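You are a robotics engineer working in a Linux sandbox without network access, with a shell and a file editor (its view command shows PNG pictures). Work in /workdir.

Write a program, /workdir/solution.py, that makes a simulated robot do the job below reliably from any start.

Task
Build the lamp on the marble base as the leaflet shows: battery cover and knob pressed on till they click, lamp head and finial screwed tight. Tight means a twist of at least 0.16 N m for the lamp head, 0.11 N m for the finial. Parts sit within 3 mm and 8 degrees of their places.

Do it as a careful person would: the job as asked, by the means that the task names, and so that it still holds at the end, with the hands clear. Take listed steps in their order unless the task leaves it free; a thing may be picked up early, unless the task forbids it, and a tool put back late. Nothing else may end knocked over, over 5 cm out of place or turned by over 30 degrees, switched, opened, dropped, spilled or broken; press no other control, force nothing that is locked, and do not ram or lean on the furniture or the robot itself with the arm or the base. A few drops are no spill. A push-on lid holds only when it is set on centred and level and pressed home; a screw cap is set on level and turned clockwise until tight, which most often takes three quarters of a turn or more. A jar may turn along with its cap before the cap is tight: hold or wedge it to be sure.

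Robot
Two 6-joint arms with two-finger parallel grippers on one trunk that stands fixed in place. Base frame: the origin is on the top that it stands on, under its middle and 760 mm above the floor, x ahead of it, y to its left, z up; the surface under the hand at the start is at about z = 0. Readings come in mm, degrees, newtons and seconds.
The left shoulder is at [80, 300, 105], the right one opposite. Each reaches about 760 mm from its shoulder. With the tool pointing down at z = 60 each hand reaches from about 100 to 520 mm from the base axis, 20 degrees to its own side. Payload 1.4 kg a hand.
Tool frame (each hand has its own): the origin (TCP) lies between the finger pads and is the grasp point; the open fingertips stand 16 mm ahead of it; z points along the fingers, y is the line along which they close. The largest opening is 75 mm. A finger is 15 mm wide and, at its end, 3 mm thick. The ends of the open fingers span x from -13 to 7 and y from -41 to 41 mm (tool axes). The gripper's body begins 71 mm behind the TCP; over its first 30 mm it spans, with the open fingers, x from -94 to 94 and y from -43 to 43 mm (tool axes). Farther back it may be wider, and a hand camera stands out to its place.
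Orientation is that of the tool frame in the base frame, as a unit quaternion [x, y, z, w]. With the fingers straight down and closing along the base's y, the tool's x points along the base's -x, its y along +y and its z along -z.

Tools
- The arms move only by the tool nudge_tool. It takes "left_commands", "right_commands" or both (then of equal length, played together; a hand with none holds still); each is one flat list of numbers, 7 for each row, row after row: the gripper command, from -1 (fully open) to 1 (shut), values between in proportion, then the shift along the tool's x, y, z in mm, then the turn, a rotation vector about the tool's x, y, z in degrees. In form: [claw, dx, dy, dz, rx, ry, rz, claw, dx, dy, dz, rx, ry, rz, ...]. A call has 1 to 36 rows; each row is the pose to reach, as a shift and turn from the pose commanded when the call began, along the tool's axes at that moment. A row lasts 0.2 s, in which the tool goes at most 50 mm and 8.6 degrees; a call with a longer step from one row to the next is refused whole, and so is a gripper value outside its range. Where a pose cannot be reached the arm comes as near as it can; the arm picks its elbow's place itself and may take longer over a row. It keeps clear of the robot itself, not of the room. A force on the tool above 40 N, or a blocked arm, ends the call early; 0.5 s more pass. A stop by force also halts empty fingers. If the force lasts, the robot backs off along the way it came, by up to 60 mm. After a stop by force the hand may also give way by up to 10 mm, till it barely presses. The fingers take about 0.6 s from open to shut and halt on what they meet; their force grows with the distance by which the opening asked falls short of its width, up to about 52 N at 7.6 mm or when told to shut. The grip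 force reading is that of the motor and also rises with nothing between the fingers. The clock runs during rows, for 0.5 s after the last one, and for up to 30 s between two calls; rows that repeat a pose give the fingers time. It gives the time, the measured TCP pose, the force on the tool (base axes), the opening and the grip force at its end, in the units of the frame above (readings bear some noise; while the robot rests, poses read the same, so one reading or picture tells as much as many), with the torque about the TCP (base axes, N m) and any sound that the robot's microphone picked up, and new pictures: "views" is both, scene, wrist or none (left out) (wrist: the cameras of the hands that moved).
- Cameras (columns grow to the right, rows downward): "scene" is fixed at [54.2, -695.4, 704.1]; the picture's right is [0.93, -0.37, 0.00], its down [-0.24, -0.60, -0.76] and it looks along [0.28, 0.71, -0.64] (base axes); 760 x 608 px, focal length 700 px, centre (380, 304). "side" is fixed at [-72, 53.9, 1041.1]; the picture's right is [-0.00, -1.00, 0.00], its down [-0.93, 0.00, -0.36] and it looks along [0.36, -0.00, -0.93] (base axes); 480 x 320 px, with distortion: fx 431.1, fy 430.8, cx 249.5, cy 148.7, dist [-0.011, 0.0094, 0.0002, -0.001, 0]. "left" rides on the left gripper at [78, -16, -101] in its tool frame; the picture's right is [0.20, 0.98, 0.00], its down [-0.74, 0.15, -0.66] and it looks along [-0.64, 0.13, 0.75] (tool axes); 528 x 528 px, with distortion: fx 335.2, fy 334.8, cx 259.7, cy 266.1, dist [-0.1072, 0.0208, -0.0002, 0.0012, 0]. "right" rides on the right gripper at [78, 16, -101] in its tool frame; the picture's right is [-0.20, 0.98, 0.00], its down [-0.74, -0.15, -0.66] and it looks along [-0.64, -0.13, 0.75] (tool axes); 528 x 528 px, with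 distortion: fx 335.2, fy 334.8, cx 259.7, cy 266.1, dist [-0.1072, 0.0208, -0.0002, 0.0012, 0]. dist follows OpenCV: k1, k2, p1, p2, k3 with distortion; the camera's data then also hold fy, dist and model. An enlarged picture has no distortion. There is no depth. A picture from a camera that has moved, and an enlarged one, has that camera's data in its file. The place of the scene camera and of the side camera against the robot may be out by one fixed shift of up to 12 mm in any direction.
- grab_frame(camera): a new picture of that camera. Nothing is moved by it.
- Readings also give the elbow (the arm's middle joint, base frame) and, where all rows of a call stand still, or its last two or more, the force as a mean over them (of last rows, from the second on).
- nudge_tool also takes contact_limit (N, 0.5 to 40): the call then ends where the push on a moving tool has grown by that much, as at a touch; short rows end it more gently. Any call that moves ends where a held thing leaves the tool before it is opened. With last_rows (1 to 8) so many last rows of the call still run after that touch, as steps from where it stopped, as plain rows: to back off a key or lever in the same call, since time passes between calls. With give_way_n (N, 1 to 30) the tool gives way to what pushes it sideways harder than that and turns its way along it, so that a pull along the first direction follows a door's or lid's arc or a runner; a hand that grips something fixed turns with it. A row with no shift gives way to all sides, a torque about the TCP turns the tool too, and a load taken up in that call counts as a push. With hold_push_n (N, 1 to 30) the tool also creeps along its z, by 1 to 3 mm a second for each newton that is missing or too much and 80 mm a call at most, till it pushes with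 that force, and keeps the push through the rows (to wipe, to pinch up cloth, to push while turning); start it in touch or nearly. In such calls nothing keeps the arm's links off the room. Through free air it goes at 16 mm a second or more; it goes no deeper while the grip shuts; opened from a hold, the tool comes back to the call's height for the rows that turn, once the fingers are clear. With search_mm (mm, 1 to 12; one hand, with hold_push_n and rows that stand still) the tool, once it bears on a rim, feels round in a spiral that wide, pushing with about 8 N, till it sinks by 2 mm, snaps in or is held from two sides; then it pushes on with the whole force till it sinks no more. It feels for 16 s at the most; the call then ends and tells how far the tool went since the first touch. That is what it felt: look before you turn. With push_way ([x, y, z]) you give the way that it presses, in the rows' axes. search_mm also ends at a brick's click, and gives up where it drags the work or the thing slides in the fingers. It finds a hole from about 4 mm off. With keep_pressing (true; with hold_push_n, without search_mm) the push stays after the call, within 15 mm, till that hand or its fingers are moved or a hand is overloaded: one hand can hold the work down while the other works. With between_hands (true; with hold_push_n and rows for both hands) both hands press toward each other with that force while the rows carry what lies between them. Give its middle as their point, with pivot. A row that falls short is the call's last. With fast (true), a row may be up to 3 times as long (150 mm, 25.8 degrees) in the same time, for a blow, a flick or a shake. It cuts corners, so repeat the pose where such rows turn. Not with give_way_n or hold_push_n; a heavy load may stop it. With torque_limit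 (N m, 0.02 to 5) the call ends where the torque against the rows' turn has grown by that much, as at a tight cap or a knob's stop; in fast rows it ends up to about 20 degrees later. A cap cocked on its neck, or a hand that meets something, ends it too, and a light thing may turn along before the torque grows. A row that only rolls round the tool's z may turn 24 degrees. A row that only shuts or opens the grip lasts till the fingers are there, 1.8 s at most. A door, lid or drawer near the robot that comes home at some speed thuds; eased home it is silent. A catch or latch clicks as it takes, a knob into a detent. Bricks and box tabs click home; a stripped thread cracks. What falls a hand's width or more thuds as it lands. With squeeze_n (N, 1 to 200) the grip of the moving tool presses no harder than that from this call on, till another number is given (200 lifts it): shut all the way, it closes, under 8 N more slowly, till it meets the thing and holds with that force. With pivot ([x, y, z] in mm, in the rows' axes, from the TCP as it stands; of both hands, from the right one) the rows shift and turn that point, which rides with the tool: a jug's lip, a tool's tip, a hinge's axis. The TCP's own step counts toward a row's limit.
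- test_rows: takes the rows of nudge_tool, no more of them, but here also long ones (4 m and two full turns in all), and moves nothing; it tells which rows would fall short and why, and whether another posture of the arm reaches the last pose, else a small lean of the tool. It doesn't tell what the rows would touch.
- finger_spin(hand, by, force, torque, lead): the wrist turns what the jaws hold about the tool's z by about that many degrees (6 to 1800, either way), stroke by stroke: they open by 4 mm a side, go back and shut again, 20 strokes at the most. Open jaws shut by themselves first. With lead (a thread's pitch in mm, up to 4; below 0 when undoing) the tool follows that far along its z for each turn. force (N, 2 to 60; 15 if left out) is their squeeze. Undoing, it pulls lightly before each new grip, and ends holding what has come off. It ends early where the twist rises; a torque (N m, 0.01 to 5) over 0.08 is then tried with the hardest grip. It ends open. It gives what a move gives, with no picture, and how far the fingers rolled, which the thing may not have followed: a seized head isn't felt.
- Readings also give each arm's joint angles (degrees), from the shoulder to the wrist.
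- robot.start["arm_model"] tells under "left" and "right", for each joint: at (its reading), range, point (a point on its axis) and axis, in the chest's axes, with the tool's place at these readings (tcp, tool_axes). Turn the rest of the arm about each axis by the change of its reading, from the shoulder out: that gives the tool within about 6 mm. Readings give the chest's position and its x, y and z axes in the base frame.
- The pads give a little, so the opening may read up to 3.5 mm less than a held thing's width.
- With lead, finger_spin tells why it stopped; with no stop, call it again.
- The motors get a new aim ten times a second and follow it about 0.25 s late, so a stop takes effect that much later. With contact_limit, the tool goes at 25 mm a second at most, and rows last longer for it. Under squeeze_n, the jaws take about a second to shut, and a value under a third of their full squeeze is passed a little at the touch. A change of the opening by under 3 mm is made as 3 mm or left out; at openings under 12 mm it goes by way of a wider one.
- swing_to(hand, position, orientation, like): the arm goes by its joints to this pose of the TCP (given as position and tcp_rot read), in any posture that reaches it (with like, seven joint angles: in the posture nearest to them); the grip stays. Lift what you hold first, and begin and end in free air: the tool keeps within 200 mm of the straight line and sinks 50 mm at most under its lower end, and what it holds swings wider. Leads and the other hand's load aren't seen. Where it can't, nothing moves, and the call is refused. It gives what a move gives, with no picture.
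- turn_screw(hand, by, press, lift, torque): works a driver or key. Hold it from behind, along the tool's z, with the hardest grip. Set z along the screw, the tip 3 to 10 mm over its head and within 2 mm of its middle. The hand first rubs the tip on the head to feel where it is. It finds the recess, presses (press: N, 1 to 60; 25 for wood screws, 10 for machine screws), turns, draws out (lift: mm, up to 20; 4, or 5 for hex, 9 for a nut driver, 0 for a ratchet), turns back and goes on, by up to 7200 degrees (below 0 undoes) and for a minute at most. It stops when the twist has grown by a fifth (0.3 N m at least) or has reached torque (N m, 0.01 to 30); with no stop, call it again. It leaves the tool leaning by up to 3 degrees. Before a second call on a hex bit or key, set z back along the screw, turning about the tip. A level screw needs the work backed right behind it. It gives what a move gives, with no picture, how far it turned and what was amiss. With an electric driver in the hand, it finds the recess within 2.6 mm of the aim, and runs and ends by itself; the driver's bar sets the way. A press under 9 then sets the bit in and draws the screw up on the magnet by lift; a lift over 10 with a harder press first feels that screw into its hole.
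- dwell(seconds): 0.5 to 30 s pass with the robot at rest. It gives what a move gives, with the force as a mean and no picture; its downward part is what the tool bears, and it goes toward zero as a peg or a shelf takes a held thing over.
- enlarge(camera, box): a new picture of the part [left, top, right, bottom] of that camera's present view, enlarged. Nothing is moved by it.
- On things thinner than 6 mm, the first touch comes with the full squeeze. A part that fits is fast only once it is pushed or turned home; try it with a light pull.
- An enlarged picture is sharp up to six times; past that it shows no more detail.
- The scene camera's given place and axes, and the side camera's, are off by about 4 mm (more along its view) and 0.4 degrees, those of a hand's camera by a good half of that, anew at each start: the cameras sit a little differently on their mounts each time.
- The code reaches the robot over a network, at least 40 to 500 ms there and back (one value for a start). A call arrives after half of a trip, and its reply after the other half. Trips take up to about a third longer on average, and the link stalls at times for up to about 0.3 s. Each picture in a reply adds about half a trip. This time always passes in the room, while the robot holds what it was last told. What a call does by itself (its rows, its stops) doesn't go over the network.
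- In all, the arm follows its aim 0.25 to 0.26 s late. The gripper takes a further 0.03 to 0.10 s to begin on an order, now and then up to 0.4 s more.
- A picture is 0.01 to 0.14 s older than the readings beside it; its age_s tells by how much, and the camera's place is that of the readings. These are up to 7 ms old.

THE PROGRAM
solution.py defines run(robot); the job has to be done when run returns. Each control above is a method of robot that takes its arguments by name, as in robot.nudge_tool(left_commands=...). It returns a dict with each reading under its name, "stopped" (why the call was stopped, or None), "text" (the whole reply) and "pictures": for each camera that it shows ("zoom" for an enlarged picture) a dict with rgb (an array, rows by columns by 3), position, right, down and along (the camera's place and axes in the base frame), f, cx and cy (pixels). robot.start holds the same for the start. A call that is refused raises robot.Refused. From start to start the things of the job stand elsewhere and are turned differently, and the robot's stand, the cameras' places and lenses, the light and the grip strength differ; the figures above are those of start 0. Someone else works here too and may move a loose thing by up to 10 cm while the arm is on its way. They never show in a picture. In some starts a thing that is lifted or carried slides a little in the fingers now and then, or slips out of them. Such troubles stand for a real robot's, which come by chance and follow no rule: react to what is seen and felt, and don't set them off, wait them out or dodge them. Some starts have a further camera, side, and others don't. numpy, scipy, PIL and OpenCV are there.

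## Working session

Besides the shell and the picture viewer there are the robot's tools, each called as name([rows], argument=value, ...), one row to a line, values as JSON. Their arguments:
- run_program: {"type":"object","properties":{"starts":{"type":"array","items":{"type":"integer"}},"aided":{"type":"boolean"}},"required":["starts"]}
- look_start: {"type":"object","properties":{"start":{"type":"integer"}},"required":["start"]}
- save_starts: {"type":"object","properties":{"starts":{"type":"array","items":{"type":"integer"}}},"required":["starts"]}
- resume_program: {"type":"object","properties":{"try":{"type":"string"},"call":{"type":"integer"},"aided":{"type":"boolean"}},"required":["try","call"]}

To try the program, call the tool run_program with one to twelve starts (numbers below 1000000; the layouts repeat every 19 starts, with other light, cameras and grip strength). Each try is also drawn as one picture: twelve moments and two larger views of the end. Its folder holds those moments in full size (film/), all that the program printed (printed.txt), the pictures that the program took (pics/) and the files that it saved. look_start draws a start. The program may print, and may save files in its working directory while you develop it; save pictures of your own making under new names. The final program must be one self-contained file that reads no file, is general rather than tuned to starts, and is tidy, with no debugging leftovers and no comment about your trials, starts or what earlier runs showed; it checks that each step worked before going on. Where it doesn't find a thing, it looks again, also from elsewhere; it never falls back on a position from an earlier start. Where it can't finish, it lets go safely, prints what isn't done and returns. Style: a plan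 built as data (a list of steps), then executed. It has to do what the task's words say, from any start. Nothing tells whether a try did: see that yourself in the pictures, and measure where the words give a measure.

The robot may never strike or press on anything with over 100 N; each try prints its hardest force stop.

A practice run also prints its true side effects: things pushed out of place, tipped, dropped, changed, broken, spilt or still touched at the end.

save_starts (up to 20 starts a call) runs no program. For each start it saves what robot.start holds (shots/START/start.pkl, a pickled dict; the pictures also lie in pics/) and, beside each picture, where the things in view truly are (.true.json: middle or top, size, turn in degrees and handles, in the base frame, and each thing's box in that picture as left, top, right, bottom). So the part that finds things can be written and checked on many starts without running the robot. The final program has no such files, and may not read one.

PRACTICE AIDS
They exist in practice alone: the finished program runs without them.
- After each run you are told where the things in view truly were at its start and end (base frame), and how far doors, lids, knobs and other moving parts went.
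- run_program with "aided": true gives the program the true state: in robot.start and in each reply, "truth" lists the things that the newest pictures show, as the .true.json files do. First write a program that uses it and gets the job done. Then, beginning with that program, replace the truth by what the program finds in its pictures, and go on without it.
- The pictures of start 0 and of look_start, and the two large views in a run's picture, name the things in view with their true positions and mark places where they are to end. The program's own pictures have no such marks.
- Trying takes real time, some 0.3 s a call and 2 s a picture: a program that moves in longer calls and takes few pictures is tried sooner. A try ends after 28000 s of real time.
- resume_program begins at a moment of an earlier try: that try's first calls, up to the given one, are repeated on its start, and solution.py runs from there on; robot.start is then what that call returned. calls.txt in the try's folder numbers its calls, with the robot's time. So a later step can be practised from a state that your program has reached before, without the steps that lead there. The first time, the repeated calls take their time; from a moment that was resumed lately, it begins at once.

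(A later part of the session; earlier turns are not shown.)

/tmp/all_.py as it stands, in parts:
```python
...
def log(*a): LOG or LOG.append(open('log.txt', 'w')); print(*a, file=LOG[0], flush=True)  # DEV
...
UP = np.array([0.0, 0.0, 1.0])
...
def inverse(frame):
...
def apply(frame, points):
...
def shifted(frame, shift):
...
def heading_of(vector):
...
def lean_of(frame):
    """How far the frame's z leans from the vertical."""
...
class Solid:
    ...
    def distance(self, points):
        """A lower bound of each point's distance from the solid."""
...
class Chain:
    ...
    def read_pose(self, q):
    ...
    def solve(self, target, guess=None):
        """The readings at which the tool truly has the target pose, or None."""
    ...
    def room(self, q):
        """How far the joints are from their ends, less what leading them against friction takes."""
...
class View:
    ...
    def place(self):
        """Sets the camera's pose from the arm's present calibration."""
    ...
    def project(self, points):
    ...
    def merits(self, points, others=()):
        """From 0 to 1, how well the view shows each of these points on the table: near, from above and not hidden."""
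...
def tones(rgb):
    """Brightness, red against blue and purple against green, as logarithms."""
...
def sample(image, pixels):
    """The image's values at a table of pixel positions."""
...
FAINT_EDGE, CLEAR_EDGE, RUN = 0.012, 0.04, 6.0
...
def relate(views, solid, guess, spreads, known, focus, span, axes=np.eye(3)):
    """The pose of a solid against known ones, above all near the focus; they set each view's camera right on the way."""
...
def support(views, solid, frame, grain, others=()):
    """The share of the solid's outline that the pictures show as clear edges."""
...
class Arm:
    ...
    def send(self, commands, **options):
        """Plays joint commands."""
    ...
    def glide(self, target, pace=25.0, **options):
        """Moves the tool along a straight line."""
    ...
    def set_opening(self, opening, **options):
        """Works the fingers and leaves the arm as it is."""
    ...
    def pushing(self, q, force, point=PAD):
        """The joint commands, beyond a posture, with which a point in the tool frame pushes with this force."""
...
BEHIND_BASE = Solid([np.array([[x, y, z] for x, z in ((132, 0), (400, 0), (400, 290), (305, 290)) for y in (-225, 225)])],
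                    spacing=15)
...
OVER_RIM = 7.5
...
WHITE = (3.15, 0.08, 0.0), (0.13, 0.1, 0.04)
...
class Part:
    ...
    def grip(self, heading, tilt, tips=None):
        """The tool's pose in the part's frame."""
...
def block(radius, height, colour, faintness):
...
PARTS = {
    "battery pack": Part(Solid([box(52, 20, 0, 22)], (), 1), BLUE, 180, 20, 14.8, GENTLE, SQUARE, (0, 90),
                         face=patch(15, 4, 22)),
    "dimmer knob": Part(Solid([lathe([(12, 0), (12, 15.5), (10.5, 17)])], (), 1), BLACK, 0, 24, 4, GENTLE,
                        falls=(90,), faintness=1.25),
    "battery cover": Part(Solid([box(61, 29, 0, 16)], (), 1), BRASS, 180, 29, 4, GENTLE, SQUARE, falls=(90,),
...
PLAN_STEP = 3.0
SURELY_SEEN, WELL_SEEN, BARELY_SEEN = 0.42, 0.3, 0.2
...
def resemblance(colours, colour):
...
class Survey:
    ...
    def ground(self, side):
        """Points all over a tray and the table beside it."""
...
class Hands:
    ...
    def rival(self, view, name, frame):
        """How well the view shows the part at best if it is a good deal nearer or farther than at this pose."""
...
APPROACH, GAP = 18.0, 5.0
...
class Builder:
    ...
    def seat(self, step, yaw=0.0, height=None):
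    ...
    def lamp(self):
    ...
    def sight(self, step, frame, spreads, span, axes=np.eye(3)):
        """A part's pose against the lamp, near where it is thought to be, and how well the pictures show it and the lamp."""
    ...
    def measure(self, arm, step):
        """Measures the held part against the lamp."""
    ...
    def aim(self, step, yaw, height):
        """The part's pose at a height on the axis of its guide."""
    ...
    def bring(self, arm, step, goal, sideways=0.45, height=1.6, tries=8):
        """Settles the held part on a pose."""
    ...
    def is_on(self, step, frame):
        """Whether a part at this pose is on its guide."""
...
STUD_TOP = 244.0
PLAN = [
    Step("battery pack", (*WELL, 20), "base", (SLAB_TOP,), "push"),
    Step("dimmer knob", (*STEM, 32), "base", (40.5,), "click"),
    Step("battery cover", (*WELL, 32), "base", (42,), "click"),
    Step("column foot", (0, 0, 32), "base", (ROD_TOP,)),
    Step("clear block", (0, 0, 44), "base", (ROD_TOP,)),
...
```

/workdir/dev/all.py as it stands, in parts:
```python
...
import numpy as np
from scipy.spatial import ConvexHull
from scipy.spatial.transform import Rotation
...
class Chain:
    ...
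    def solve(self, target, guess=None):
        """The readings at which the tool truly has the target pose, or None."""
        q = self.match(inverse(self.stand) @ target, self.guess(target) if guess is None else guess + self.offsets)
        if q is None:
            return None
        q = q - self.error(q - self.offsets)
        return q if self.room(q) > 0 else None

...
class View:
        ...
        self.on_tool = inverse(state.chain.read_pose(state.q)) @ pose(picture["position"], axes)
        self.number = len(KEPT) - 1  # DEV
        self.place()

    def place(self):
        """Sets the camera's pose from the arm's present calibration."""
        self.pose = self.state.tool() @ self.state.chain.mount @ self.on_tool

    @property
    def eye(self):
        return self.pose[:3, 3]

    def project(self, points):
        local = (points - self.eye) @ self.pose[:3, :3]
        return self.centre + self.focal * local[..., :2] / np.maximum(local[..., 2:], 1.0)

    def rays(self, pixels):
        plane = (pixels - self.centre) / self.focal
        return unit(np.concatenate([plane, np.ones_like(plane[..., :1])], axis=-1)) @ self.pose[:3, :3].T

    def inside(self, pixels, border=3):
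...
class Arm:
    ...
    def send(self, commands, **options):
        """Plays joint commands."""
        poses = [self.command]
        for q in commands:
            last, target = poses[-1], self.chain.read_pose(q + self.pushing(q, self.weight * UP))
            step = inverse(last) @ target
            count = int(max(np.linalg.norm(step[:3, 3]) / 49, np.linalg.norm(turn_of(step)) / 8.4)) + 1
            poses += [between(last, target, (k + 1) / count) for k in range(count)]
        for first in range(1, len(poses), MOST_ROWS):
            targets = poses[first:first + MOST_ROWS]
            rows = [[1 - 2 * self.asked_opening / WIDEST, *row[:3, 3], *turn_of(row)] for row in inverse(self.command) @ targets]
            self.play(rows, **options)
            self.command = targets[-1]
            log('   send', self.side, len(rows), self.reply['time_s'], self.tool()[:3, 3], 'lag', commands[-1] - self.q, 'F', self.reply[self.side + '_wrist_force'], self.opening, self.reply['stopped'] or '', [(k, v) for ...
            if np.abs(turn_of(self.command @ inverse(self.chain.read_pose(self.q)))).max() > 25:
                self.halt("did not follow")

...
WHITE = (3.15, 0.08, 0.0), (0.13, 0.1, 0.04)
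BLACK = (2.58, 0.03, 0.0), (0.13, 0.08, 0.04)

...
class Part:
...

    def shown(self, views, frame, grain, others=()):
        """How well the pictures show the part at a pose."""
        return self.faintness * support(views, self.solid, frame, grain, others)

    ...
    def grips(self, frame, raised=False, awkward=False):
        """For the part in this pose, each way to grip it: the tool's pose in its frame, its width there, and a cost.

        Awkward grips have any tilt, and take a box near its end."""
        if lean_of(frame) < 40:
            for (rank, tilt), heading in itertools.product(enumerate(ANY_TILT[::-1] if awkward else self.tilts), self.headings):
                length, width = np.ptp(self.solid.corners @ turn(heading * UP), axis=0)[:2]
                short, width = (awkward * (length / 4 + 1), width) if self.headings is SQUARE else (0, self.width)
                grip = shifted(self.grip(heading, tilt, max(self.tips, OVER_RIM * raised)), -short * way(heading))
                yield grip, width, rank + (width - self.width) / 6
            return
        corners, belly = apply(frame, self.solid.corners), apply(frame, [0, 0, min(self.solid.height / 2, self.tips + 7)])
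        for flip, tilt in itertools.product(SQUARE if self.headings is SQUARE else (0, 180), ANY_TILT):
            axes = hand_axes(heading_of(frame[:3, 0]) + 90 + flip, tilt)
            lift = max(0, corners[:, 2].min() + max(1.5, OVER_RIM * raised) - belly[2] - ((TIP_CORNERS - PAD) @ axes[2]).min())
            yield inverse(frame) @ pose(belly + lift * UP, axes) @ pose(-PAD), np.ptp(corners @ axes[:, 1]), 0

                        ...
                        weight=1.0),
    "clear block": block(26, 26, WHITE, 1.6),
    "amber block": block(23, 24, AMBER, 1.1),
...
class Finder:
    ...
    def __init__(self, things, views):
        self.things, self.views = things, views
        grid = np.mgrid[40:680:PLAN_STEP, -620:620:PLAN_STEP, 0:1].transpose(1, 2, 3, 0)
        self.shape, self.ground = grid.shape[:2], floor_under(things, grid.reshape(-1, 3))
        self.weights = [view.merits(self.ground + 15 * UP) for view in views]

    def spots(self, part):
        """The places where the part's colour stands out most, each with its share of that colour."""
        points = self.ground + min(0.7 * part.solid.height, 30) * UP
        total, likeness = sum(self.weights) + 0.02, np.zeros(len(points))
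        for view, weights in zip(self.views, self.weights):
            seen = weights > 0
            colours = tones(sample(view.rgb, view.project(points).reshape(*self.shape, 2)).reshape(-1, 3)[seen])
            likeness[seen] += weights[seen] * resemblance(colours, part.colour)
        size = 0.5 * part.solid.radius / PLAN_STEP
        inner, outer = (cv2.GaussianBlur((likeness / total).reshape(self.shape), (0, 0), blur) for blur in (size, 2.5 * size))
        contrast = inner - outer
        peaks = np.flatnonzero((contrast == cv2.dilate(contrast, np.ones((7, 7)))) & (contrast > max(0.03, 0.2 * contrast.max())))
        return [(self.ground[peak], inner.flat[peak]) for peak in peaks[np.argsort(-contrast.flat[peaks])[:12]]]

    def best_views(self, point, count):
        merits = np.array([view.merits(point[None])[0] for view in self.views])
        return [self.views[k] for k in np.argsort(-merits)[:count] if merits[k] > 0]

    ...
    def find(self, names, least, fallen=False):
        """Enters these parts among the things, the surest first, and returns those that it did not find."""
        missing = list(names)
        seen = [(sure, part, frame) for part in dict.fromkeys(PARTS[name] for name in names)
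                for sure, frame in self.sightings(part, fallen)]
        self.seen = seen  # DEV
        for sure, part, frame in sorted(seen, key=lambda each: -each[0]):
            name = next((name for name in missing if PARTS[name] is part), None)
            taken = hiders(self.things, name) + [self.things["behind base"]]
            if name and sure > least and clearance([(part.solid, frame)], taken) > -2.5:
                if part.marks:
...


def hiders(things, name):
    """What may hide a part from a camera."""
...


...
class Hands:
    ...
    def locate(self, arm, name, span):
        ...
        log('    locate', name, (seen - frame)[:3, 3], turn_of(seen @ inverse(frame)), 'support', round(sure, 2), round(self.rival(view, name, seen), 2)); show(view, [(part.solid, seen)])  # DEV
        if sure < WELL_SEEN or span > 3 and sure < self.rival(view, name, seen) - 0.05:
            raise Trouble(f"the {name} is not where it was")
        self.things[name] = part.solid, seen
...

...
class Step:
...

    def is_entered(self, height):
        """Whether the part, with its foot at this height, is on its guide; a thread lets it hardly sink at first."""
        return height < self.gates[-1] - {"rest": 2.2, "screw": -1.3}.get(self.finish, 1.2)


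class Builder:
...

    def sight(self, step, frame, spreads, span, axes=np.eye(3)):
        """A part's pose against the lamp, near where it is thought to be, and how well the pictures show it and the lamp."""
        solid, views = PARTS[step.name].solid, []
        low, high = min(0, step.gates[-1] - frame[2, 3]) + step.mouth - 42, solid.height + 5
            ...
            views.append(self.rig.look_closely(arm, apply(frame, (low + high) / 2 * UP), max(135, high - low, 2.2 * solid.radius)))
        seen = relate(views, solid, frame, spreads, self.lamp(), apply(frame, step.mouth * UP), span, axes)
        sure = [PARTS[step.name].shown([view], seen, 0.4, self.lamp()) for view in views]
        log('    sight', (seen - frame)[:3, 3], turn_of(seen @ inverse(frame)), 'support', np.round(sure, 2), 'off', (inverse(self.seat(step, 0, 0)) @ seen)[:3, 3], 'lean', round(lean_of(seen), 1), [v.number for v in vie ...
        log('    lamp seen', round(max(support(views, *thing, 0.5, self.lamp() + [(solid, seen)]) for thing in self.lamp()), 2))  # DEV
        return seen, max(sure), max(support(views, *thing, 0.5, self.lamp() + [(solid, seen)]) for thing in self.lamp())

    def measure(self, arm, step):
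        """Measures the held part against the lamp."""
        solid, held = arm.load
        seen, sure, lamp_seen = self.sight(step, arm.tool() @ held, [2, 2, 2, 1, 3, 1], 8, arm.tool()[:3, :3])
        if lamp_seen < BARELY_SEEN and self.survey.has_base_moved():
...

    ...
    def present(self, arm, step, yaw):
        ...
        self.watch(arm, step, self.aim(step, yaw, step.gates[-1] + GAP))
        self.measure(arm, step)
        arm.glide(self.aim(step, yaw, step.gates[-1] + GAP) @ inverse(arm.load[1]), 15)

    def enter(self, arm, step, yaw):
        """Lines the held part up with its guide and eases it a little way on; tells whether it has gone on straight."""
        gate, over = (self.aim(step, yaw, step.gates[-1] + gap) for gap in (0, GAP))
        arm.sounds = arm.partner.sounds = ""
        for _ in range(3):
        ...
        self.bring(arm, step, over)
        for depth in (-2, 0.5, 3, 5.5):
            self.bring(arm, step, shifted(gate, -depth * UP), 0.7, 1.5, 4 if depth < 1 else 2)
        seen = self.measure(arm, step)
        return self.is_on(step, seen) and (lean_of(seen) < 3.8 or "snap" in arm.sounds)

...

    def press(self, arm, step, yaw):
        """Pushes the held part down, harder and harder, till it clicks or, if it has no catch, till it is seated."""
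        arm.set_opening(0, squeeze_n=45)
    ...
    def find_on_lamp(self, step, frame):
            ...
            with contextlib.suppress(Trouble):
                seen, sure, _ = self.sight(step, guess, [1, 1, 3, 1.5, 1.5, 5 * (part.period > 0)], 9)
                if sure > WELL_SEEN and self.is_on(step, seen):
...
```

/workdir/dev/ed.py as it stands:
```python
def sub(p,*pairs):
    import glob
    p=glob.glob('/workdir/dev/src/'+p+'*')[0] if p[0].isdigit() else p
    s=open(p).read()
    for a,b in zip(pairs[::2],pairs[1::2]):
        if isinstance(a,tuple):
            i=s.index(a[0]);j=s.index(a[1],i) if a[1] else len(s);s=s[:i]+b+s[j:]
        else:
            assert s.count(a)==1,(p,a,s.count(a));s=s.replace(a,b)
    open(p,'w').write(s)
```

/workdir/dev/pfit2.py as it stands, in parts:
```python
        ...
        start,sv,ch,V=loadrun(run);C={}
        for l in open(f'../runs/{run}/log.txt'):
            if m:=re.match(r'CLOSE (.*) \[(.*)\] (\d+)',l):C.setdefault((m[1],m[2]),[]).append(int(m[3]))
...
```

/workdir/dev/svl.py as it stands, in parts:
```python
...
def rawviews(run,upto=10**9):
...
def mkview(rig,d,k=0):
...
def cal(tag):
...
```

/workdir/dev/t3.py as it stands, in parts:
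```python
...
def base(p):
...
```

```bash
cd /workdir/dev; cat > p_.py <<'E'
from ed import sub
sub('58',('    def spots(self, part):','    def best_views'),'''    def plan(self, view, height):
        """A view's tones, laid out flat at a height over the ground."""
        pixels = view.project(self.ground + height * UP).reshape(*self.shape, 2)
        return tones(sample(cv2.blur(view.rgb, (3, 3)), pixels))

    def likeness(self, part):
        """The share of the part's colour at each place, and how much more that is than around it."""
        likeness = sum(weights * resemblance(self.plan(view, min(0.7 * part.solid.height, 30)), part.colour)
                       for view, weights in zip(self.views, self.weights)) / (sum(self.weights) + 0.02)
        inner, outer = (cv2.GaussianBlur(likeness, (0, 0), blur * part.solid.radius / PLAN_STEP) for blur in (0.5, 1.25))
        return inner, inner - outer

    def roundness(self, part):
        """How clearly edges run round each place as the shoulder of the upright part would."""
        field = 0
        for view, weights in zip(self.views, self.weights):
            ahead, aside = np.gradient(self.plan(view, part.shoulder), axis=(0, 1))
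            doubled = ((ahead + 1j * aside) ** 2).sum(2)
            field += weights * doubled / (np.abs(doubled) + FAINT_EDGE ** 2)
        x, y = np.mgrid[-12:13, -12:13] * PLAN_STEP
        ring = np.exp(-((np.hypot(x, y) - 0.51 * part.width) / 2.5) ** 2 + 2j * np.arctan2(y, x))
        return (cv2.filter2D(field.real, -1, ring.real) + cv2.filter2D(field.imag, -1, ring.imag)) / (sum(self.weights) + 0.3)

    def spots(self, part):
        """The places where the part's shape or colour stands out most, each with its share of that colour."""
        share, contrast = self.likeness(part)
        found = peaks(self.roundness(part) * (share > 0.03), 0.0, 6) if part.period in (0, 45) else []
        for peak in peaks(contrast * self.open, 0.03, 10):
            if all(np.linalg.norm(self.ground[peak] - self.ground[other]) > 7 for other in found):
                found.append(peak)
        return [(self.ground[peak], share.flat[peak]) for peak in found]

''','''        self.weights = [view.merits(self.ground + 15 * UP) for view in views]
''','''        self.weights = [view.merits(self.ground + 15 * UP).reshape(self.shape) for view in views]
        self.open = BEHIND_BASE.distance(apply(inverse(things["behind base"][1]), self.ground + UP)).reshape(self.shape) > 0
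''',
('''        self.seen = seen  # DEV''','''            name = next('''),'''        self.seen = seen  # DEV
        for sure, part, frame in allotted(seen, names):
''',
'''def hiders(things, name):''','''def peaks(plan, least, count):
    """The flat indices of a plan's highest peaks."""
    found = np.flatnonzero((plan == cv2.dilate(plan, np.ones((7, 7)))) & (plan > max(least, 0.2 * plan.max())))
    return list(found[np.argsort(-plan.flat[found])[:count]])


def allotted(seen, names):
    """Sightings, the surest first, but ahead of the others those that suit these parts best with one in each place."""
    seen = sorted(seen, key=lambda each: -each[0])
    middles = np.array([apply(frame, part.solid.middle)[:2] for _, part, frame in seen])
    places = [np.argmax(np.linalg.norm(middles - middle, axis=1) < 14) for middle in middles]
    table = np.zeros((len(names), len(seen), len(seen)))
    for number, (sure, part, _) in enumerate(seen):
        table[[PARTS[name] is part for name in names], places[number], number] = sure ** 2
    best = table[linear_sum_assignment(table.max(2, initial=0), maximize=True)]
    first = sorted(row.argmax() for row in best if row.any())
    return [seen[number] for number in first] + seen


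def hiders(things, name):''')
sub('00','from scipy.spatial import ConvexHull','from scipy.optimize import linear_sum_assignment\nfrom scipy.spatial import ConvexHull')
sub('52','''    def shown(self''','''    @functools.cached_property
    def shoulder(self):
        """The height at which the wall that the fingers hold ends."""
        corners = self.solid.corners
        return corners[np.hypot(*corners.T[:2]) > self.width / 2 - 0.3, 2].max()

    def shown(self''',
'''        if lean_of(frame) < 40:
''','''        if lean_of(frame) < 40:
            tips = np.clip(OVER_RIM * raised, self.tips, self.shoulder - (1.2 if awkward else 3.5))
''','self.grip(heading, tilt, max(self.tips, OVER_RIM * raised))','self.grip(heading, tilt, tips)',
'BLACK = (','CLEAR = (3.08, 0.05, 0.0), (0.16, 0.15, 0.04)\nBLACK = (','block(26, 26, WHITE, 1.6)','block(26, 26, CLEAR, 1.6)')
sub('70','''        if sure < WELL_SEEN or span > 3 and sure < self.rival(view, name, seen) - 0.05:
''','''        faint = sure < WELL_SEEN
        if sure < BARELY_SEEN or (faint or span > 3) and sure < self.rival(view, name, seen) + (0.1 if faint else -0.05):
''')
sub('20','return q if self.room(q) > 0 else None','return q if self.room(q) > -1.8 else None')
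sub('45','''            last, target = poses[-1], self.chain.read_pose(q + self.pushing(q, self.weight * UP))
''','''            q = np.clip(q + self.pushing(q, self.weight * UP), *(self.chain.limits + [0.3, -0.3]).T)
            last, target = poses[-1], self.chain.read_pose(q)
''')
E
python3 p_.py; python3 sup.py 026; python3 t72.py 026_154 020_122
```

```text
column foot    found:50 59 60|75  seek:73 84 84 85 85|84  locate:0 34 37 46 48 49 56 57 57|62  inspect:54 55 58|63  sight:8 51 56|70 
dimmer knob    found:46 46 58|62  seek:|0  locate:39 44 46 47 48 50 52 53 54|59  inspect:62 64 68|69  sight:43 44 46|64 
diffuser tube  found:52 57 60|72  seek:50 56 73 82 83|73  locate:15 26 39 39 41 41 45 45 46|55  inspect:53 55 61|66  sight:8 15 39|61 
battery pack   found:52 54 56|64  seek:65 67 69 72|68  locate:3 41 44 49 52 56 59 60 61|68  inspect:63 68 68|70  sight:54 61 62|71 
ring           found:44 45 45|64  seek:49 51 58 58 60 64 68 70 80|60  locate:16 16 20 24 25 25 25 36 37|59  inspect:44 48 52|62  sight:11 36 39|64 
battery cover  found:55 58 59|68  seek:67 70|68  locate:42 46 53 53 66 68 69 74 74|76  inspect:31 43 73|78  sight:24 53 59|77 
lampshade      found:64 65 68|70  seek:|0  locate:43 50 54 54 56 56 57 59 61|66  inspect:76 80 80|82  sight:70 71 72|82 
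finial         found:34 44 46|59  seek:|0  locate:42 49 50 51 51 51 52 52 52|56  inspect:57 59 59|61  sight:47 50 51|59 
green block    found:41 46 53|61  seek:71|71  locate:61 64 68 69 69 69 70 70 70|72  inspect:56 68 69|72  sight:61 65 66|74 
amber block    found:45 55 57|62  seek:60 61 64|61  locate:3 60 62 62 62 63 64 64 64|67  inspect:66 67 67|69  sight:18 20 25|67 
red bead       found:39 51 52|59  seek:|0  locate:52 53 55 57 57 60 60 60 61|62  inspect:61 64 64|68  sight:51 53 56|68 
lamp head      found:49 52 58|63  seek:61 68 76|68  locate:5 8 33 34 40 41 41 43 43|57  inspect:47 51 52|64  sight:45 47 48|59 
clear block    found:29 29 41|64  seek:32 50 72|50  locate:27 41 59 60 61 61 61 62 65|73  inspect:61 62 64|65  sight:33 38 39|53 
026_154 70/38 46/28 69/14 70/19 63/46 63/00 64/00 53/34 68/29 63/25 64/24 69/00 60/37 miss [] wrong [] 94
020_122 69/26 60/28 69/24 69/26 71/32 64/06 67/00 66/34 61/33 64/28 78/15 62/00 51/55 miss [] wrong [] 103
```

```bash
cd /workdir/dev; (python3 t72.py 0 >/tmp/a0 2>&1 & python3 t72.py 1 >/tmp/a1 2>&1 &) ; sleep 5; for r in ../runs/026_*; do awk -v r=${r##*start} '/^STEP/{s=$2$3} /^TROUBLE/{print r,s,substr($0,9,60)}' $r/log.txt; done
```

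```text
153 dimmerknob the dimmer knob is 4.6 mm off its seat ['    self.check(step
153 dimmerknob the dimmer knob is 5.8 mm off its seat ['    self.check(step
153 lamphead the lamp head is not where it was ['    tool = self.locate(a
154 batterypack the left arm stopped in row 8 (left hand): the held thing le
154 batterypack the left arm stopped in row 9 (left hand): the held thing le
154 batterypack the battery pack is not where it was ['    tool = self.locat
154 clearblock no grip takes the clear block to its seat ['    hold, yaw = 
154 clearblock the clear block is not where it was ['    tool = self.locate
154 clearblock the clear block is not in sight ['    self.attempt(step)', '
154 clearblock the clear block is not in sight ['    self.attempt(step)', '
154 clearblock the clear block is not in sight ['    self.attempt(step)', '
154 clearblock the clear block is not in sight ['    self.attempt(step)', '
155 batterypack the battery pack is 3.3 mm off its seat ['    self.check(ste
155 finial the left arm stopped in row 19 (left hand): the held thing l
156 batterycover the battery cover does not go on ['    self.attempt(step)', 
156 batterycover the battery cover does not go on ['    self.attempt(step)', 
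156 batterycover the battery cover does not go home ['    self.press(arm, ste
156 columnfoot the right arm stopped in row 8 (right hand): the held thing 
156 diffusertube the diffuser tube is not where it was ['    if arm.settle(se
157 clearblock the right arm stopped in row 7 (right hand): the held thing 
157 lamphead the lamp head is not where it was ['    tool = self.locate(a
157 lamphead the right arm stopped in row 6 (right hand): the held thing 
160 secondring the right arm stopped in row 6 (right hand): the held thing 
160 diffusertube the diffuser tube is not in the fingers as it should be ['  
160 diffusertube the diffuser tube is not where it was ['    tool = self.loca
160 lampshade the lampshade is 3.0 mm off its seat ['    self.check(step)'
163 columnfoot the column foot is not in the fingers as it should be ['    
163 firstring the first ring is not in the fingers as it should be ['    i
163 amberblock the amber block is not where it was ['    if arm.settle(self
163 amberblock the amber block does not go on ['    self.attempt(step)', ' 
163 amberblock the amber block is not in the fingers as it should be ['    
163 secondring the second ring is not where it was ['    tool = self.locate
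163 secondring the second ring is not where it was ['    tool = self.locate
163 secondring the second ring is not where it was ['    tool = self.locate
163 secondring the second ring is not where it was ['    tool = self.locate
163 secondring the second ring is not where it was ['    tool = self.locate
163 secondring the second ring is not where it was ['    tool = self.locate
164 batterypack the left arm does not reach [325. 400.  34.] ['    arm.glide
164 secondring the right arm stopped in row 7 (right hand): the held thing 
164 greenblock the right arm does not reach [394.   1. 200.] ['    arm.glid
164 diffusertube the diffuser tube is not in the fingers as it should be ['  
168 columnfoot the fingers missed the column foot ['    self.close(name, ho
168 columnfoot the fingers missed the column foot ['    self.close(name, ho
169 columnfoot the column foot is not where it was ['    tool = self.locate
169 thirdring the third ring is not where it was ['    if arm.settle(self.
```

```bash
cd /workdir/dev; cat > p_.py <<'E'
from ed import sub
sub('80','''        return height < self.gates[-1] - {"rest": 2.2, "screw": -1.3}.get(self.finish, 1.2)
''','''        return height < self.gates[-1] - {"rest": min(4.5, 0.44 * self.travel), "screw": -1.3}.get(self.finish, 1.5)
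''','''    def is_entered(self''','''    @property
    def travel(self):
        return self.gates[-1] - self.seat[2]

    def is_entered(self''',
('        seen = relate(views','''        log('    sight\''''),'''
        def related(span):
            own = list(map(copy.copy, views))
            seen = relate(own, solid, frame, spreads, lamp, apply(frame, step.mouth * UP), span, axes)
            return (seen, own, [PARTS[step.name].shown([view], seen, 0.4, lamp) for view in own],
                    max(support(own, *thing, 0.5, lamp + [(solid, seen)]) for thing in lamp))

        seen, views, sure, lamp_seen = max(map(related, (2.5, 8.5)), key=lambda each: np.mean(each[2]) + each[3])
''',
('''        log('    lamp seen\'''','''    def measure'''),'''        log('    lamp seen', round(lamp_seen, 2))  # DEV
        return seen, max(sure), lamp_seen

''','def sight(self, step, frame, spreads, span, axes','def sight(self, step, frame, spreads, axes',
'solid, views = PARTS[step.name].solid, []','solid, lamp, views = PARTS[step.name].solid, self.lamp(), []',
'[2, 2, 2, 1, 3, 1], 8, arm','[2, 2, 2, 1, 3, 1], arm','5 * (part.period > 0)], 9)','5 * (part.period > 0)])',
'''        self.measure(arm, step)
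        arm.glide(self.aim(step, yaw, step.gates[-1] + GAP) @ inverse(arm.load[1]), 15)
''','''        self.measure(arm, step)
        for gate in step.gates[1:-1]:
            arm.glide(self.aim(step, yaw, gate + GAP) @ inverse(arm.load[1]), 15)
            for height in (gate + GAP, gate - GAP):
                self.bring(arm, step, self.aim(step, yaw, height), 1.0, 2.5, 3)
        arm.glide(self.aim(step, yaw, step.gates[-1] + GAP) @ inverse(arm.load[1]), 15)
''',
'''        for depth in (-2, 0.5, 3, 5.5):
            self.bring(arm, step, shifted(gate, -depth * UP), 0.7, 1.5, 4 if depth < 1 else 2)
        seen = self.measure(arm, step)
''','''        for depth in (-2, 0.5, 3, 5.5, 8.5)[:5 if step.travel > 15 else 4]:
            self.bring(arm, step, shifted(gate, -depth * UP), 0.7, 1.5, 4 if depth < 1 else 2)
        seen = self.measure(arm, step)
        if step.finish in ("push", "click") and not self.is_on(step, seen) and np.linalg.norm((seen - gate)[:2, 3]) < 1.3:
            self.push(arm, shifted(gate, -3 * UP), 8)
            seen = self.measure(arm, step)
''',
('''    def press(self''','''            log('    press\''''),'''    def push(self, arm, goal, force):
        """Pushes the held part down toward a pose, for a moment, with so many N."""
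        if (q := arm.chain.solve(goal @ inverse(arm.load[1]), arm.q)) is not None:
            arm.send([q + arm.pushing(q, -share * force * UP) for share in (0.3, 0.6, 0.85, 1, 1, 1, 0.6, 0.2, 0)])

    def press(self, arm, step, yaw):
        """Pushes the held part down, harder and harder, till it clicks or, if it has no catch, till it is seated."""
        arm.set_opening(0, squeeze_n=45)
        for force in (14, 24, 34, 42):
            self.push(arm, self.aim(step, yaw, step.seat[2]), force)
''','(STUD_TOP, 183)','(STUD_TOP, 223, 183)')
E
python3 p_.py; grep -n -B3 -A3 "off its seat" ../runs/026_start15[35]/log.txt ../runs/026_start160/log.txt | grep -E "sight|CHECK" | cut -c1-220; python3 ent.py 026
```

```text
../runs/026_start153/log.txt-389-    sight [-0.51 -0.79  4.52] [ 1.27 -1.19  0.  ] support [0.1  0.49] off [-0.46 -0.82 36.52] lean 1.7 [64, 65]
../runs/026_start153/log.txt-391-    CHECK dimmer knob [-0.46 -0.82  4.52] 1.7
../runs/026_start153/log.txt-429-    sight [-0.79 -1.37  5.58] [ 1.05 -0.82 -0.  ] support [0.35 0.43] off [-0.69 -1.42 37.58] lean 1.3 [71, 72]
../runs/026_start153/log.txt-431-    CHECK dimmer knob [-0.69 -1.42  5.58] 1.3
../runs/026_start155/log.txt-274-    sight [-0.36  0.32  3.25] [ 0.64 -0.22 -0.65] support [0.7  0.26] off [-0.39  0.28 23.25] lean 0.7 [50, 51]
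../runs/026_start155/log.txt-276-    CHECK battery pack [-0.39  0.28  3.25] 0.7
../runs/026_start160/log.txt-2147-    sight [-0.49 -0.27  2.94] [-0.03 -0.1  -1.09] support [0.54 0.75] off [ -0.48  -0.29 153.44] lean 0.1 [257, 258]
../runs/026_start160/log.txt-2149-    CHECK lampshade [-0.48 -0.29  2.94] 0.1
battery pack   13 z:23.3/28.1/28.9,29.0,29.0 lean:0.2/1.1/1.4,1.6,2.4 short:-0.2/7.1/8.1,8.4,8.7 side:0.1/0.6/1.0,1.0,3.1 drop:0.0/0.0/0.0,0.0,0.0 sights:3.0/3.0/5.0,5.0,7.0
dimmer knob    14 z:32.5/33.8/36.7,37.6,39.1 lean:0.6/1.5/1.8,2.0,3.4 short:-0.2/1.5/1.8,2.4,2.5 side:0.1/0.7/1.2,1.3,2.3 drop:0.0/0.0/0.0,0.0,0.0 sights:3.0/3.0/7.0,9.0,12.0
battery cover  13 z:31.5/36.0/37.2,37.5,38.2 lean:0.1/1.0/1.2,1.3,1.7 short:-1.9/1.6/2.0,2.0,3.1 side:0.3/1.1/1.5,1.7,4.7 drop:0.0/0.0/0.0,-0.0,4.0 sights:3.0/4.0/7.0,24.0,25.0
column foot    13 z:161.3/164.5/166.7,166.8,167.3 lean:0.6/1.3/2.0,2.8,3.2 short:-3.3/0.4/1.7,1.8,51.4 side:0.4/1.8/2.6,3.1,27.8 drop:30.0/38.0/42.0,44.0,46.0 sights:3.0/3.0/4.0,6.0,7.0
clear block    11 z:162.4/165.0/166.2,166.7,167.3 lean:0.3/1.2/1.4,1.9,2.7 short:-2.5/-0.3/0.6,0.7,1.1 side:0.8/1.4/2.0,2.4,3.0 drop:22.0/26.0/28.0,28.0,28.0 sights:3.0/3.0/3.0,5.0,5.0
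ring           32 z:159.1/164.6/166.0,166.4,166.4 lean:0.0/1.1/1.9,2.1,2.5 short:-3.4/0.5/2.3,3.4,64.8 side:0.2/1.1/2.3,3.0,21.3 drop:0.0/0.0/2.0,4.0,6.0 sights:3.0/3.0/4.0,6.0,7.0
amber block    14 z:159.7/165.1/166.5,166.6,167.6 lean:0.4/1.4/1.6,1.8,1.9 short:-0.6/0.9/42.2,47.9,80.2 side:0.6/1.5/11.7,28.8,30.0 drop:-0.0/0.0/-0.0,0.0,-0.0 sights:3.0/3.0/12.0,18.0,22.0
green block    10 z:162.9/165.1/166.0,166.1,166.3 lean:1.0/1.2/1.4,1.5,1.5 short:-0.5/0.6/1.1,1.4,4.0 side:0.4/1.2/1.3,1.4,1.5 drop:-0.0/0.0/-0.0,-0.0,0.0 sights:3.0/3.0/4.0,4.0,4.0
red bead       10 z:163.1/164.3/164.9,165.1,166.2 lean:0.9/1.3/1.4,1.4,2.5 short:-0.1/0.5/1.0,1.2,2.8 side:0.3/0.7/1.0,1.1,1.2 drop:-0.0/0.0/-0.0,-0.0,-0.0 sights:3.0/3.0/3.0,3.0,3.0
lamp head      10 z:166.7/167.4/167.9,167.9,167.9 lean:0.1/0.2/0.3,0.4,0.7 short:-0.4/0.7/1.2,1.6,1.7 side:0.0/0.0/0.0,0.0,0.0 drop:0.0/0.0/0.0,0.0,0.0 sights:3.0/3.0/3.0,3.0,3.0
diffuser tube  10 z:177.0/178.7/179.1,179.2,179.6 lean:0.6/1.1/1.4,1.5,1.7 short:-1.2/0.5/1.4,2.2,2.9 side:0.6/1.0/1.1,1.4,1.5 drop:0.0/0.0/0.0,0.0,-0.0 sights:3.0/3.0/4.0,6.0,6.0
lampshade      12 z:153.4/165.8/167.4,168.1,168.3 lean:0.1/1.1/1.3,1.3,1.6 short:-0.4/1.2/2.6,3.1,18.1 side:0.2/0.6/1.3,2.4,5.8 drop:-0.0/0.0/0.0,0.0,0.0 sights:3.0/4.5/6.0,7.0,8.0
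finial         10 z:241.8/243.6/244.0,244.2,244.8 lean:0.3/0.7/1.4,1.6,1.9 short:0.2/0.6/0.7,0.8,1.1 side:0.0/0.0/0.0,0.0,0.0 drop:0.0/0.0/0.0,0.0,0.0 sights:3.0/3.0/3.0,4.0,4.0
```

```bash
cd /workdir/dev; cat > t78.py <<'E'
from svl import *
import re
for tag in sys.argv[1:]:
    s=cal(tag);b=s.b;run=tag.replace('_','_start');D=rawviews(run);T=s.rig.things;base=T['base'][1];L=open(f'../runs/{run}/log.txt').read().splitlines();out=[]
    for i,l in enumerate(L):
        if 'CHECK' not in l:continue
        step=next(p for p in PLAN if p.name in l);nums=eval(re.findall(r'\[[\d, ]+\]$',L[i-2])[0]);d=D[nums[0]];M=base@inverse(d['things']['base'])
        b.built=['base']+[p.name for p in PLAN[:PLAN.index(step)]]
        for p in PLAN[:PLAN.index(step)]:T.setdefault(p.name,(PARTS[p.name].solid,M@d['things'][p.name]))
        vs=[mkview(s.rig,D[k],k) for k in nums];it=iter(vs);b.rig.look_closely=lambda *a:next(it);b.eyes=[(0,None)]*len(vs)
        seat=b.seat(step,heading_of((inverse(b.seat(step))@M@d['things'][step.name])[:3,0]))
        seen,sure,_=b.sight(step,seat,[1,1,3,1.5,1.5,5*(PARTS[step.name].period>0)]);T[step.name]=PARTS[step.name].solid,seen
        old=np.array(l[l.index('[')+1:l.index(']')].split(),float);out.append('%.1f>%.1f'%(np.linalg.norm(old),np.linalg.norm((seen-seat)[:3,3])))
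    print(tag,*out,flush=True)
E
timeout 570 python3 t78.py 026_153 026_155 026_160 026_157 026_159
```

```text
Traceback (most recent call last):
  File "/workdir/dev/t78.py", line 7, in <module>
    step=next(p for p in PLAN if p.name in l);nums=eval(re.findall(r'\[[\d, ]+\]$',L[i-2])[0]);d=D[nums[0]];M=base@inverse(d['things']['base'])
StopIteration
```

```bash
cd /workdir/dev; sed -i "s/if 'CHECK' not in l/if ' CHECK ' not in l/" t78.py; timeout 570 python3 t78.py 026_153 026_155 026_160 026_157 026_159
```

```text
026_153 0.3>0.4 4.6>0.3 5.8>0.4 1.3>0.6 0.4>0.3 0.3>0.3 1.4>1.4 0.8>0.8 1.0>0.9 0.9>0.8 1.0>1.0 1.0>1.0 1.0>1.0 1.5>1.4 1.0>1.0 1.5>1.4 1.1>1.2
026_155 3.3>0.7 0.7>0.5 0.6>0.6 1.3>0.8 1.8>0.7 1.4>1.2 1.5>0.5 1.0>0.8 0.8>0.6 0.9>0.5 1.1>0.8 1.0>0.6 1.5>0.7 2.0>0.9 1.8>0.7 1.7>0.8
026_160 0.7>0.5 2.4>2.2 1.0>0.5 0.9>0.5 1.4>0.6 0.9>0.4 0.9>0.6 1.0>0.7 0.9>0.6 0.9>0.7 1.2>0.8 1.1>0.5 1.4>0.9 3.0>1.2 2.3>1.2 2.1>1.2
026_157 0.3>0.3 0.4>0.4 0.2>0.1 0.8>0.7 0.6>0.6 0.4>0.5 0.3>0.4 0.2>0.4 0.5>0.6 0.6>0.7 0.8>0.9 0.2>0.6 0.8>0.9 1.2>1.3 0.6>1.0
026_159 0.2>0.6 0.5>0.3 0.2>0.2 0.9>0.9 0.6>0.6 0.7>0.8 0.5>0.4 0.6>0.5 0.5>0.4 0.3>0.5 1.0>0.7 0.7>0.7 1.3>0.8 1.0>1.1 1.4>1.1
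```

```bash
sleep 560; sort /tmp/a0 /tmp/a1 | wc -l
```

```text
14
```

```bash
sleep 570; sort /tmp/a0 /tmp/a1 | wc -l
```

```text
28
```

```bash
for i in $(seq 56); do pgrep -f t72.py >/dev/null || break; sleep 10; done; echo "        batt  knob  cover foot  clear amber green ring  bead  head  diff  shade finial"; sort /tmp/a0 /tmp/a1
```

```text
        batt  knob  cover foot  clear amber green ring  bead  head  diff  shade finial
020_114 66/00 80/23 77/21 80/24 64/38 67/08 71/05 63/32 66/38 79/26 77/16 71/00 52/49 miss [] wrong [] 114
020_115 66/24 77/24 75/19 79/19 67/29 64/06 68/05 62/46 62/30 69/21 71/30 70/17 69/45 miss [] wrong [] 115
020_116 75/29 48/30 71/15 72/26 67/51 58/00 62/00 55/36 66/31 76/26 62/25 72/00 62/42 miss [] wrong [] 138
020_117 62/19 50/25 76/15 78/24 73/25 63/00 70/00 69/42 65/34 75/26 76/14 72/00 68/43 miss [] wrong [] 137
020_118 67/21 68/33 69/14 76/20 67/30 66/06 65/05 64/29 66/32 70/21 76/19 70/15 62/49 miss [] wrong [] 96
020_122 69/26 60/28 69/24 69/26 71/32 64/06 67/00 66/34 61/33 64/28 78/15 62/00 51/55 miss [] wrong [] 100
020_130 68/36 58/52 75/21 81/26 72/38 64/00 62/06 64/34 55/36 74/20 74/29 00/74 64/45 miss [] wrong ['lampshade'] 96
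023_138 62/29 74/53 74/18 77/21 60/24 63/00 67/00 71/35 62/26 59/31 78/22 71/00 62/47 miss [] wrong [] 98
023_139 65/24 58/27 67/20 81/25 68/28 63/06 68/07 54/42 63/33 80/22 71/24 72/00 57/40 miss [] wrong [] 96
023_140 71/25 80/27 72/26 69/18 74/39 68/05 67/00 64/40 66/32 71/28 67/30 76/00 71/64 miss [] wrong [] 85
023_142 66/25 64/27 71/19 72/21 80/35 69/00 70/00 75/45 68/30 69/30 72/14 61/22 70/47 miss [] wrong [] 91
023_143 72/17 75/28 75/18 81/22 67/41 66/00 70/00 61/32 65/29 77/30 71/16 71/19 69/45 miss [] wrong [] 98
023_144 64/25 77/28 72/19 79/22 61/38 59/07 64/00 67/34 70/33 72/23 72/29 71/00 66/46 miss [] wrong [] 91
023_145 69/26 74/36 71/18 81/20 70/34 68/00 72/07 64/31 62/33 66/23 77/30 72/00 59/48 miss [] wrong [] 88
023_146 69/00 62/28 64/15 79/19 64/27 59/00 63/07 63/33 63/00 60/26 79/15 70/00 61/49 miss [] wrong [] 83
023_147 72/32 63/34 74/17 81/20 72/34 69/00 69/00 67/40 64/33 69/30 78/17 71/00 68/55 miss [] wrong [] 93
023_148 68/00 74/27 72/18 67/21 68/33 60/07 68/00 66/36 70/28 75/32 80/22 73/00 67/51 miss [] wrong [] 88
023_150 62/21 64/35 69/20 83/25 69/37 68/10 68/07 64/31 64/32 72/25 76/14 69/00 58/46 miss [] wrong [] 97
023_151 73/24 47/26 65/28 73/23 64/31 64/00 62/05 66/38 64/34 69/28 77/43 72/21 66/48 miss [] wrong [] 99
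026_152 66/28 81/28 76/18 81/25 68/30 66/07 71/05 65/34 66/37 78/26 76/19 71/00 58/48 miss [] wrong [] 100
026_153 65/23 77/32 71/18 79/23 63/34 61/00 67/07 61/44 63/33 71/25 73/33 69/17 66/44 miss [] wrong [] 89
026_154 70/38 46/28 69/14 70/19 63/46 63/00 64/00 53/34 68/29 63/25 64/24 69/00 60/37 miss [] wrong [] 82
026_155 67/00 48/30 70/19 80/23 76/28 67/08 68/00 69/37 66/34 79/27 76/36 68/00 67/50 miss [] wrong [] 81
026_156 68/00 76/32 70/17 76/27 63/28 65/06 64/00 58/27 63/32 62/29 73/19 63/00 62/45 miss [] wrong [] 79
026_157 71/27 78/24 76/19 83/18 71/28 65/00 68/00 76/41 66/32 61/31 79/24 72/00 67/46 miss [] wrong [] 80
026_159 70/22 76/25 65/24 69/20 72/26 64/00 65/00 62/43 60/34 72/30 66/13 73/00 68/56 miss [] wrong [] 81
026_160 62/27 58/45 62/28 69/27 72/32 65/06 67/00 65/35 58/37 67/28 80/14 71/00 51/50 miss [] wrong [] 85
026_163 57/22 77/41 69/19 80/22 58/30 60/08 65/00 63/35 65/29 69/22 76/26 69/00 63/46 miss [] wrong [] 89
026_164 69/00 79/25 73/21 85/19 73/40 69/11 72/09 65/31 61/34 70/23 77/30 74/00 58/49 miss [] wrong [] 90
026_168 69/33 58/49 74/18 82/24 78/30 65/08 64/08 63/38 60/30 74/30 74/25 00/74 67/45 miss [] wrong ['lampshade'] 83
026_169 62/24 63/35 73/21 81/25 66/41 65/08 68/00 64/40 65/26 66/24 73/17 70/00 58/47 miss [] wrong [] 98
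```

```bash
cd /workdir/dev; cat t48.py; (timeout 560 python3 t48.py 0 >/tmp/a0 2>&1 & timeout 560 python3 t48.py 1 >/tmp/a1 2>&1; wait); sort -n /tmp/a0 /tmp/a1 | cut -c1-200
```

```text
from ckl import *
import sys
for run in sorted(d.split('/')[-1] for d in glob.glob('/workdir/runs/02[03]_*'))[int(sys.argv[1])::2]:
    b=ckload(run,step=0);T=b.things;out=run[-3:]
    for step in PLAN:
        known={};name=step.name
        if name in T:
          for _ in range(3):
            w=b.best_way(step,T[name][1],known)[0];r=b.best_relay(step,known) if w<(EASY if _==0 else -1e9) else [-np.inf]
            if r[0]<=w:out+=' %.0f'%-w;break
            out+=' r%.0f'%-r[0];T[name]=PARTS[name].solid,r[3]
        T[name]=PARTS[name].solid,b.seat(step)
    print(out,flush=True)
114 14 12 16 10 11 10 11 17 10 17 9 13 11 10 17
115 14 13 16 12 12 10 11 10 13 11 11 14 12 10 15
116 r86 r25 15 12 16 11 11 21 10 17 11 9 10 17 10 10 14
117 18 17 16 11 10 9 11 10 11 10 22 13 11 10 14
118 18 18 18 9 11 10 10 11 9 10 10 r20 15 13 10 16
122 17 14 19 10 12 10 10 19 9 11 9 18 11 10 15
130 17 13 18 r29 11 10 10 10 9 13 13 10 13 12 10 16
138 17 15 18 11 10 11 9 9 9 9 10 r20 15 12 10 26
139 14 12 16 9 11 10 10 11 10 10 20 r20 15 10 10 15
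140 14 13 16 19 11 11 11 11 11 12 11 r20 14 11 10 14
142 16 12 23 12 11 12 10 10 11 13 23 14 11 10 14
143 18 14 17 19 10 10 10 10 10 9 10 13 12 10 17
144 14 12 17 9 10 15 17 9 11 10 9 13 11 10 14
145 22 13 17 10 10 10 9 10 14 12 10 13 11 10 15
146 18 15 17 9 8 8 9 9 8 10 9 13 11 11 16
147 18 14 18 9 9 9 10 10 9 16 11 r19 14 12 11 18
148 15 15 18 18 13 10 13 10 10 10 9 16 12 10 21
150 14 12 17 9 11 9 10 10 9 11 9 15 11 10 14
151 14 12 16 13 11 9 11 13 11 11 10 13 12 10 15
```

```bash
cd /workdir/dev; python3 build.py full; python3 undef.py; rm -f /tmp/*.plan; cp -r src src_028; ls ../runs | tail -2; /usr/bin/env python3 -c "
import resource,cv2,numpy,scipy.spatial,scipy.spatial.transform
print(resource.getrusage(0).ru_maxrss)
import scipy.optimize
print(resource.getrusage(0).ru_maxrss)"; free -m
```

```text
2305 lines
undefined restore CK
unused restore
unused __len__
unused __getattr__
unused base64
unused restore
026_start169
027_start163
78996
91452
               total        used        free      shared  buff/cache   available
Mem:            3984         369        3416          13         455        3614
Swap:              0           0           0
```

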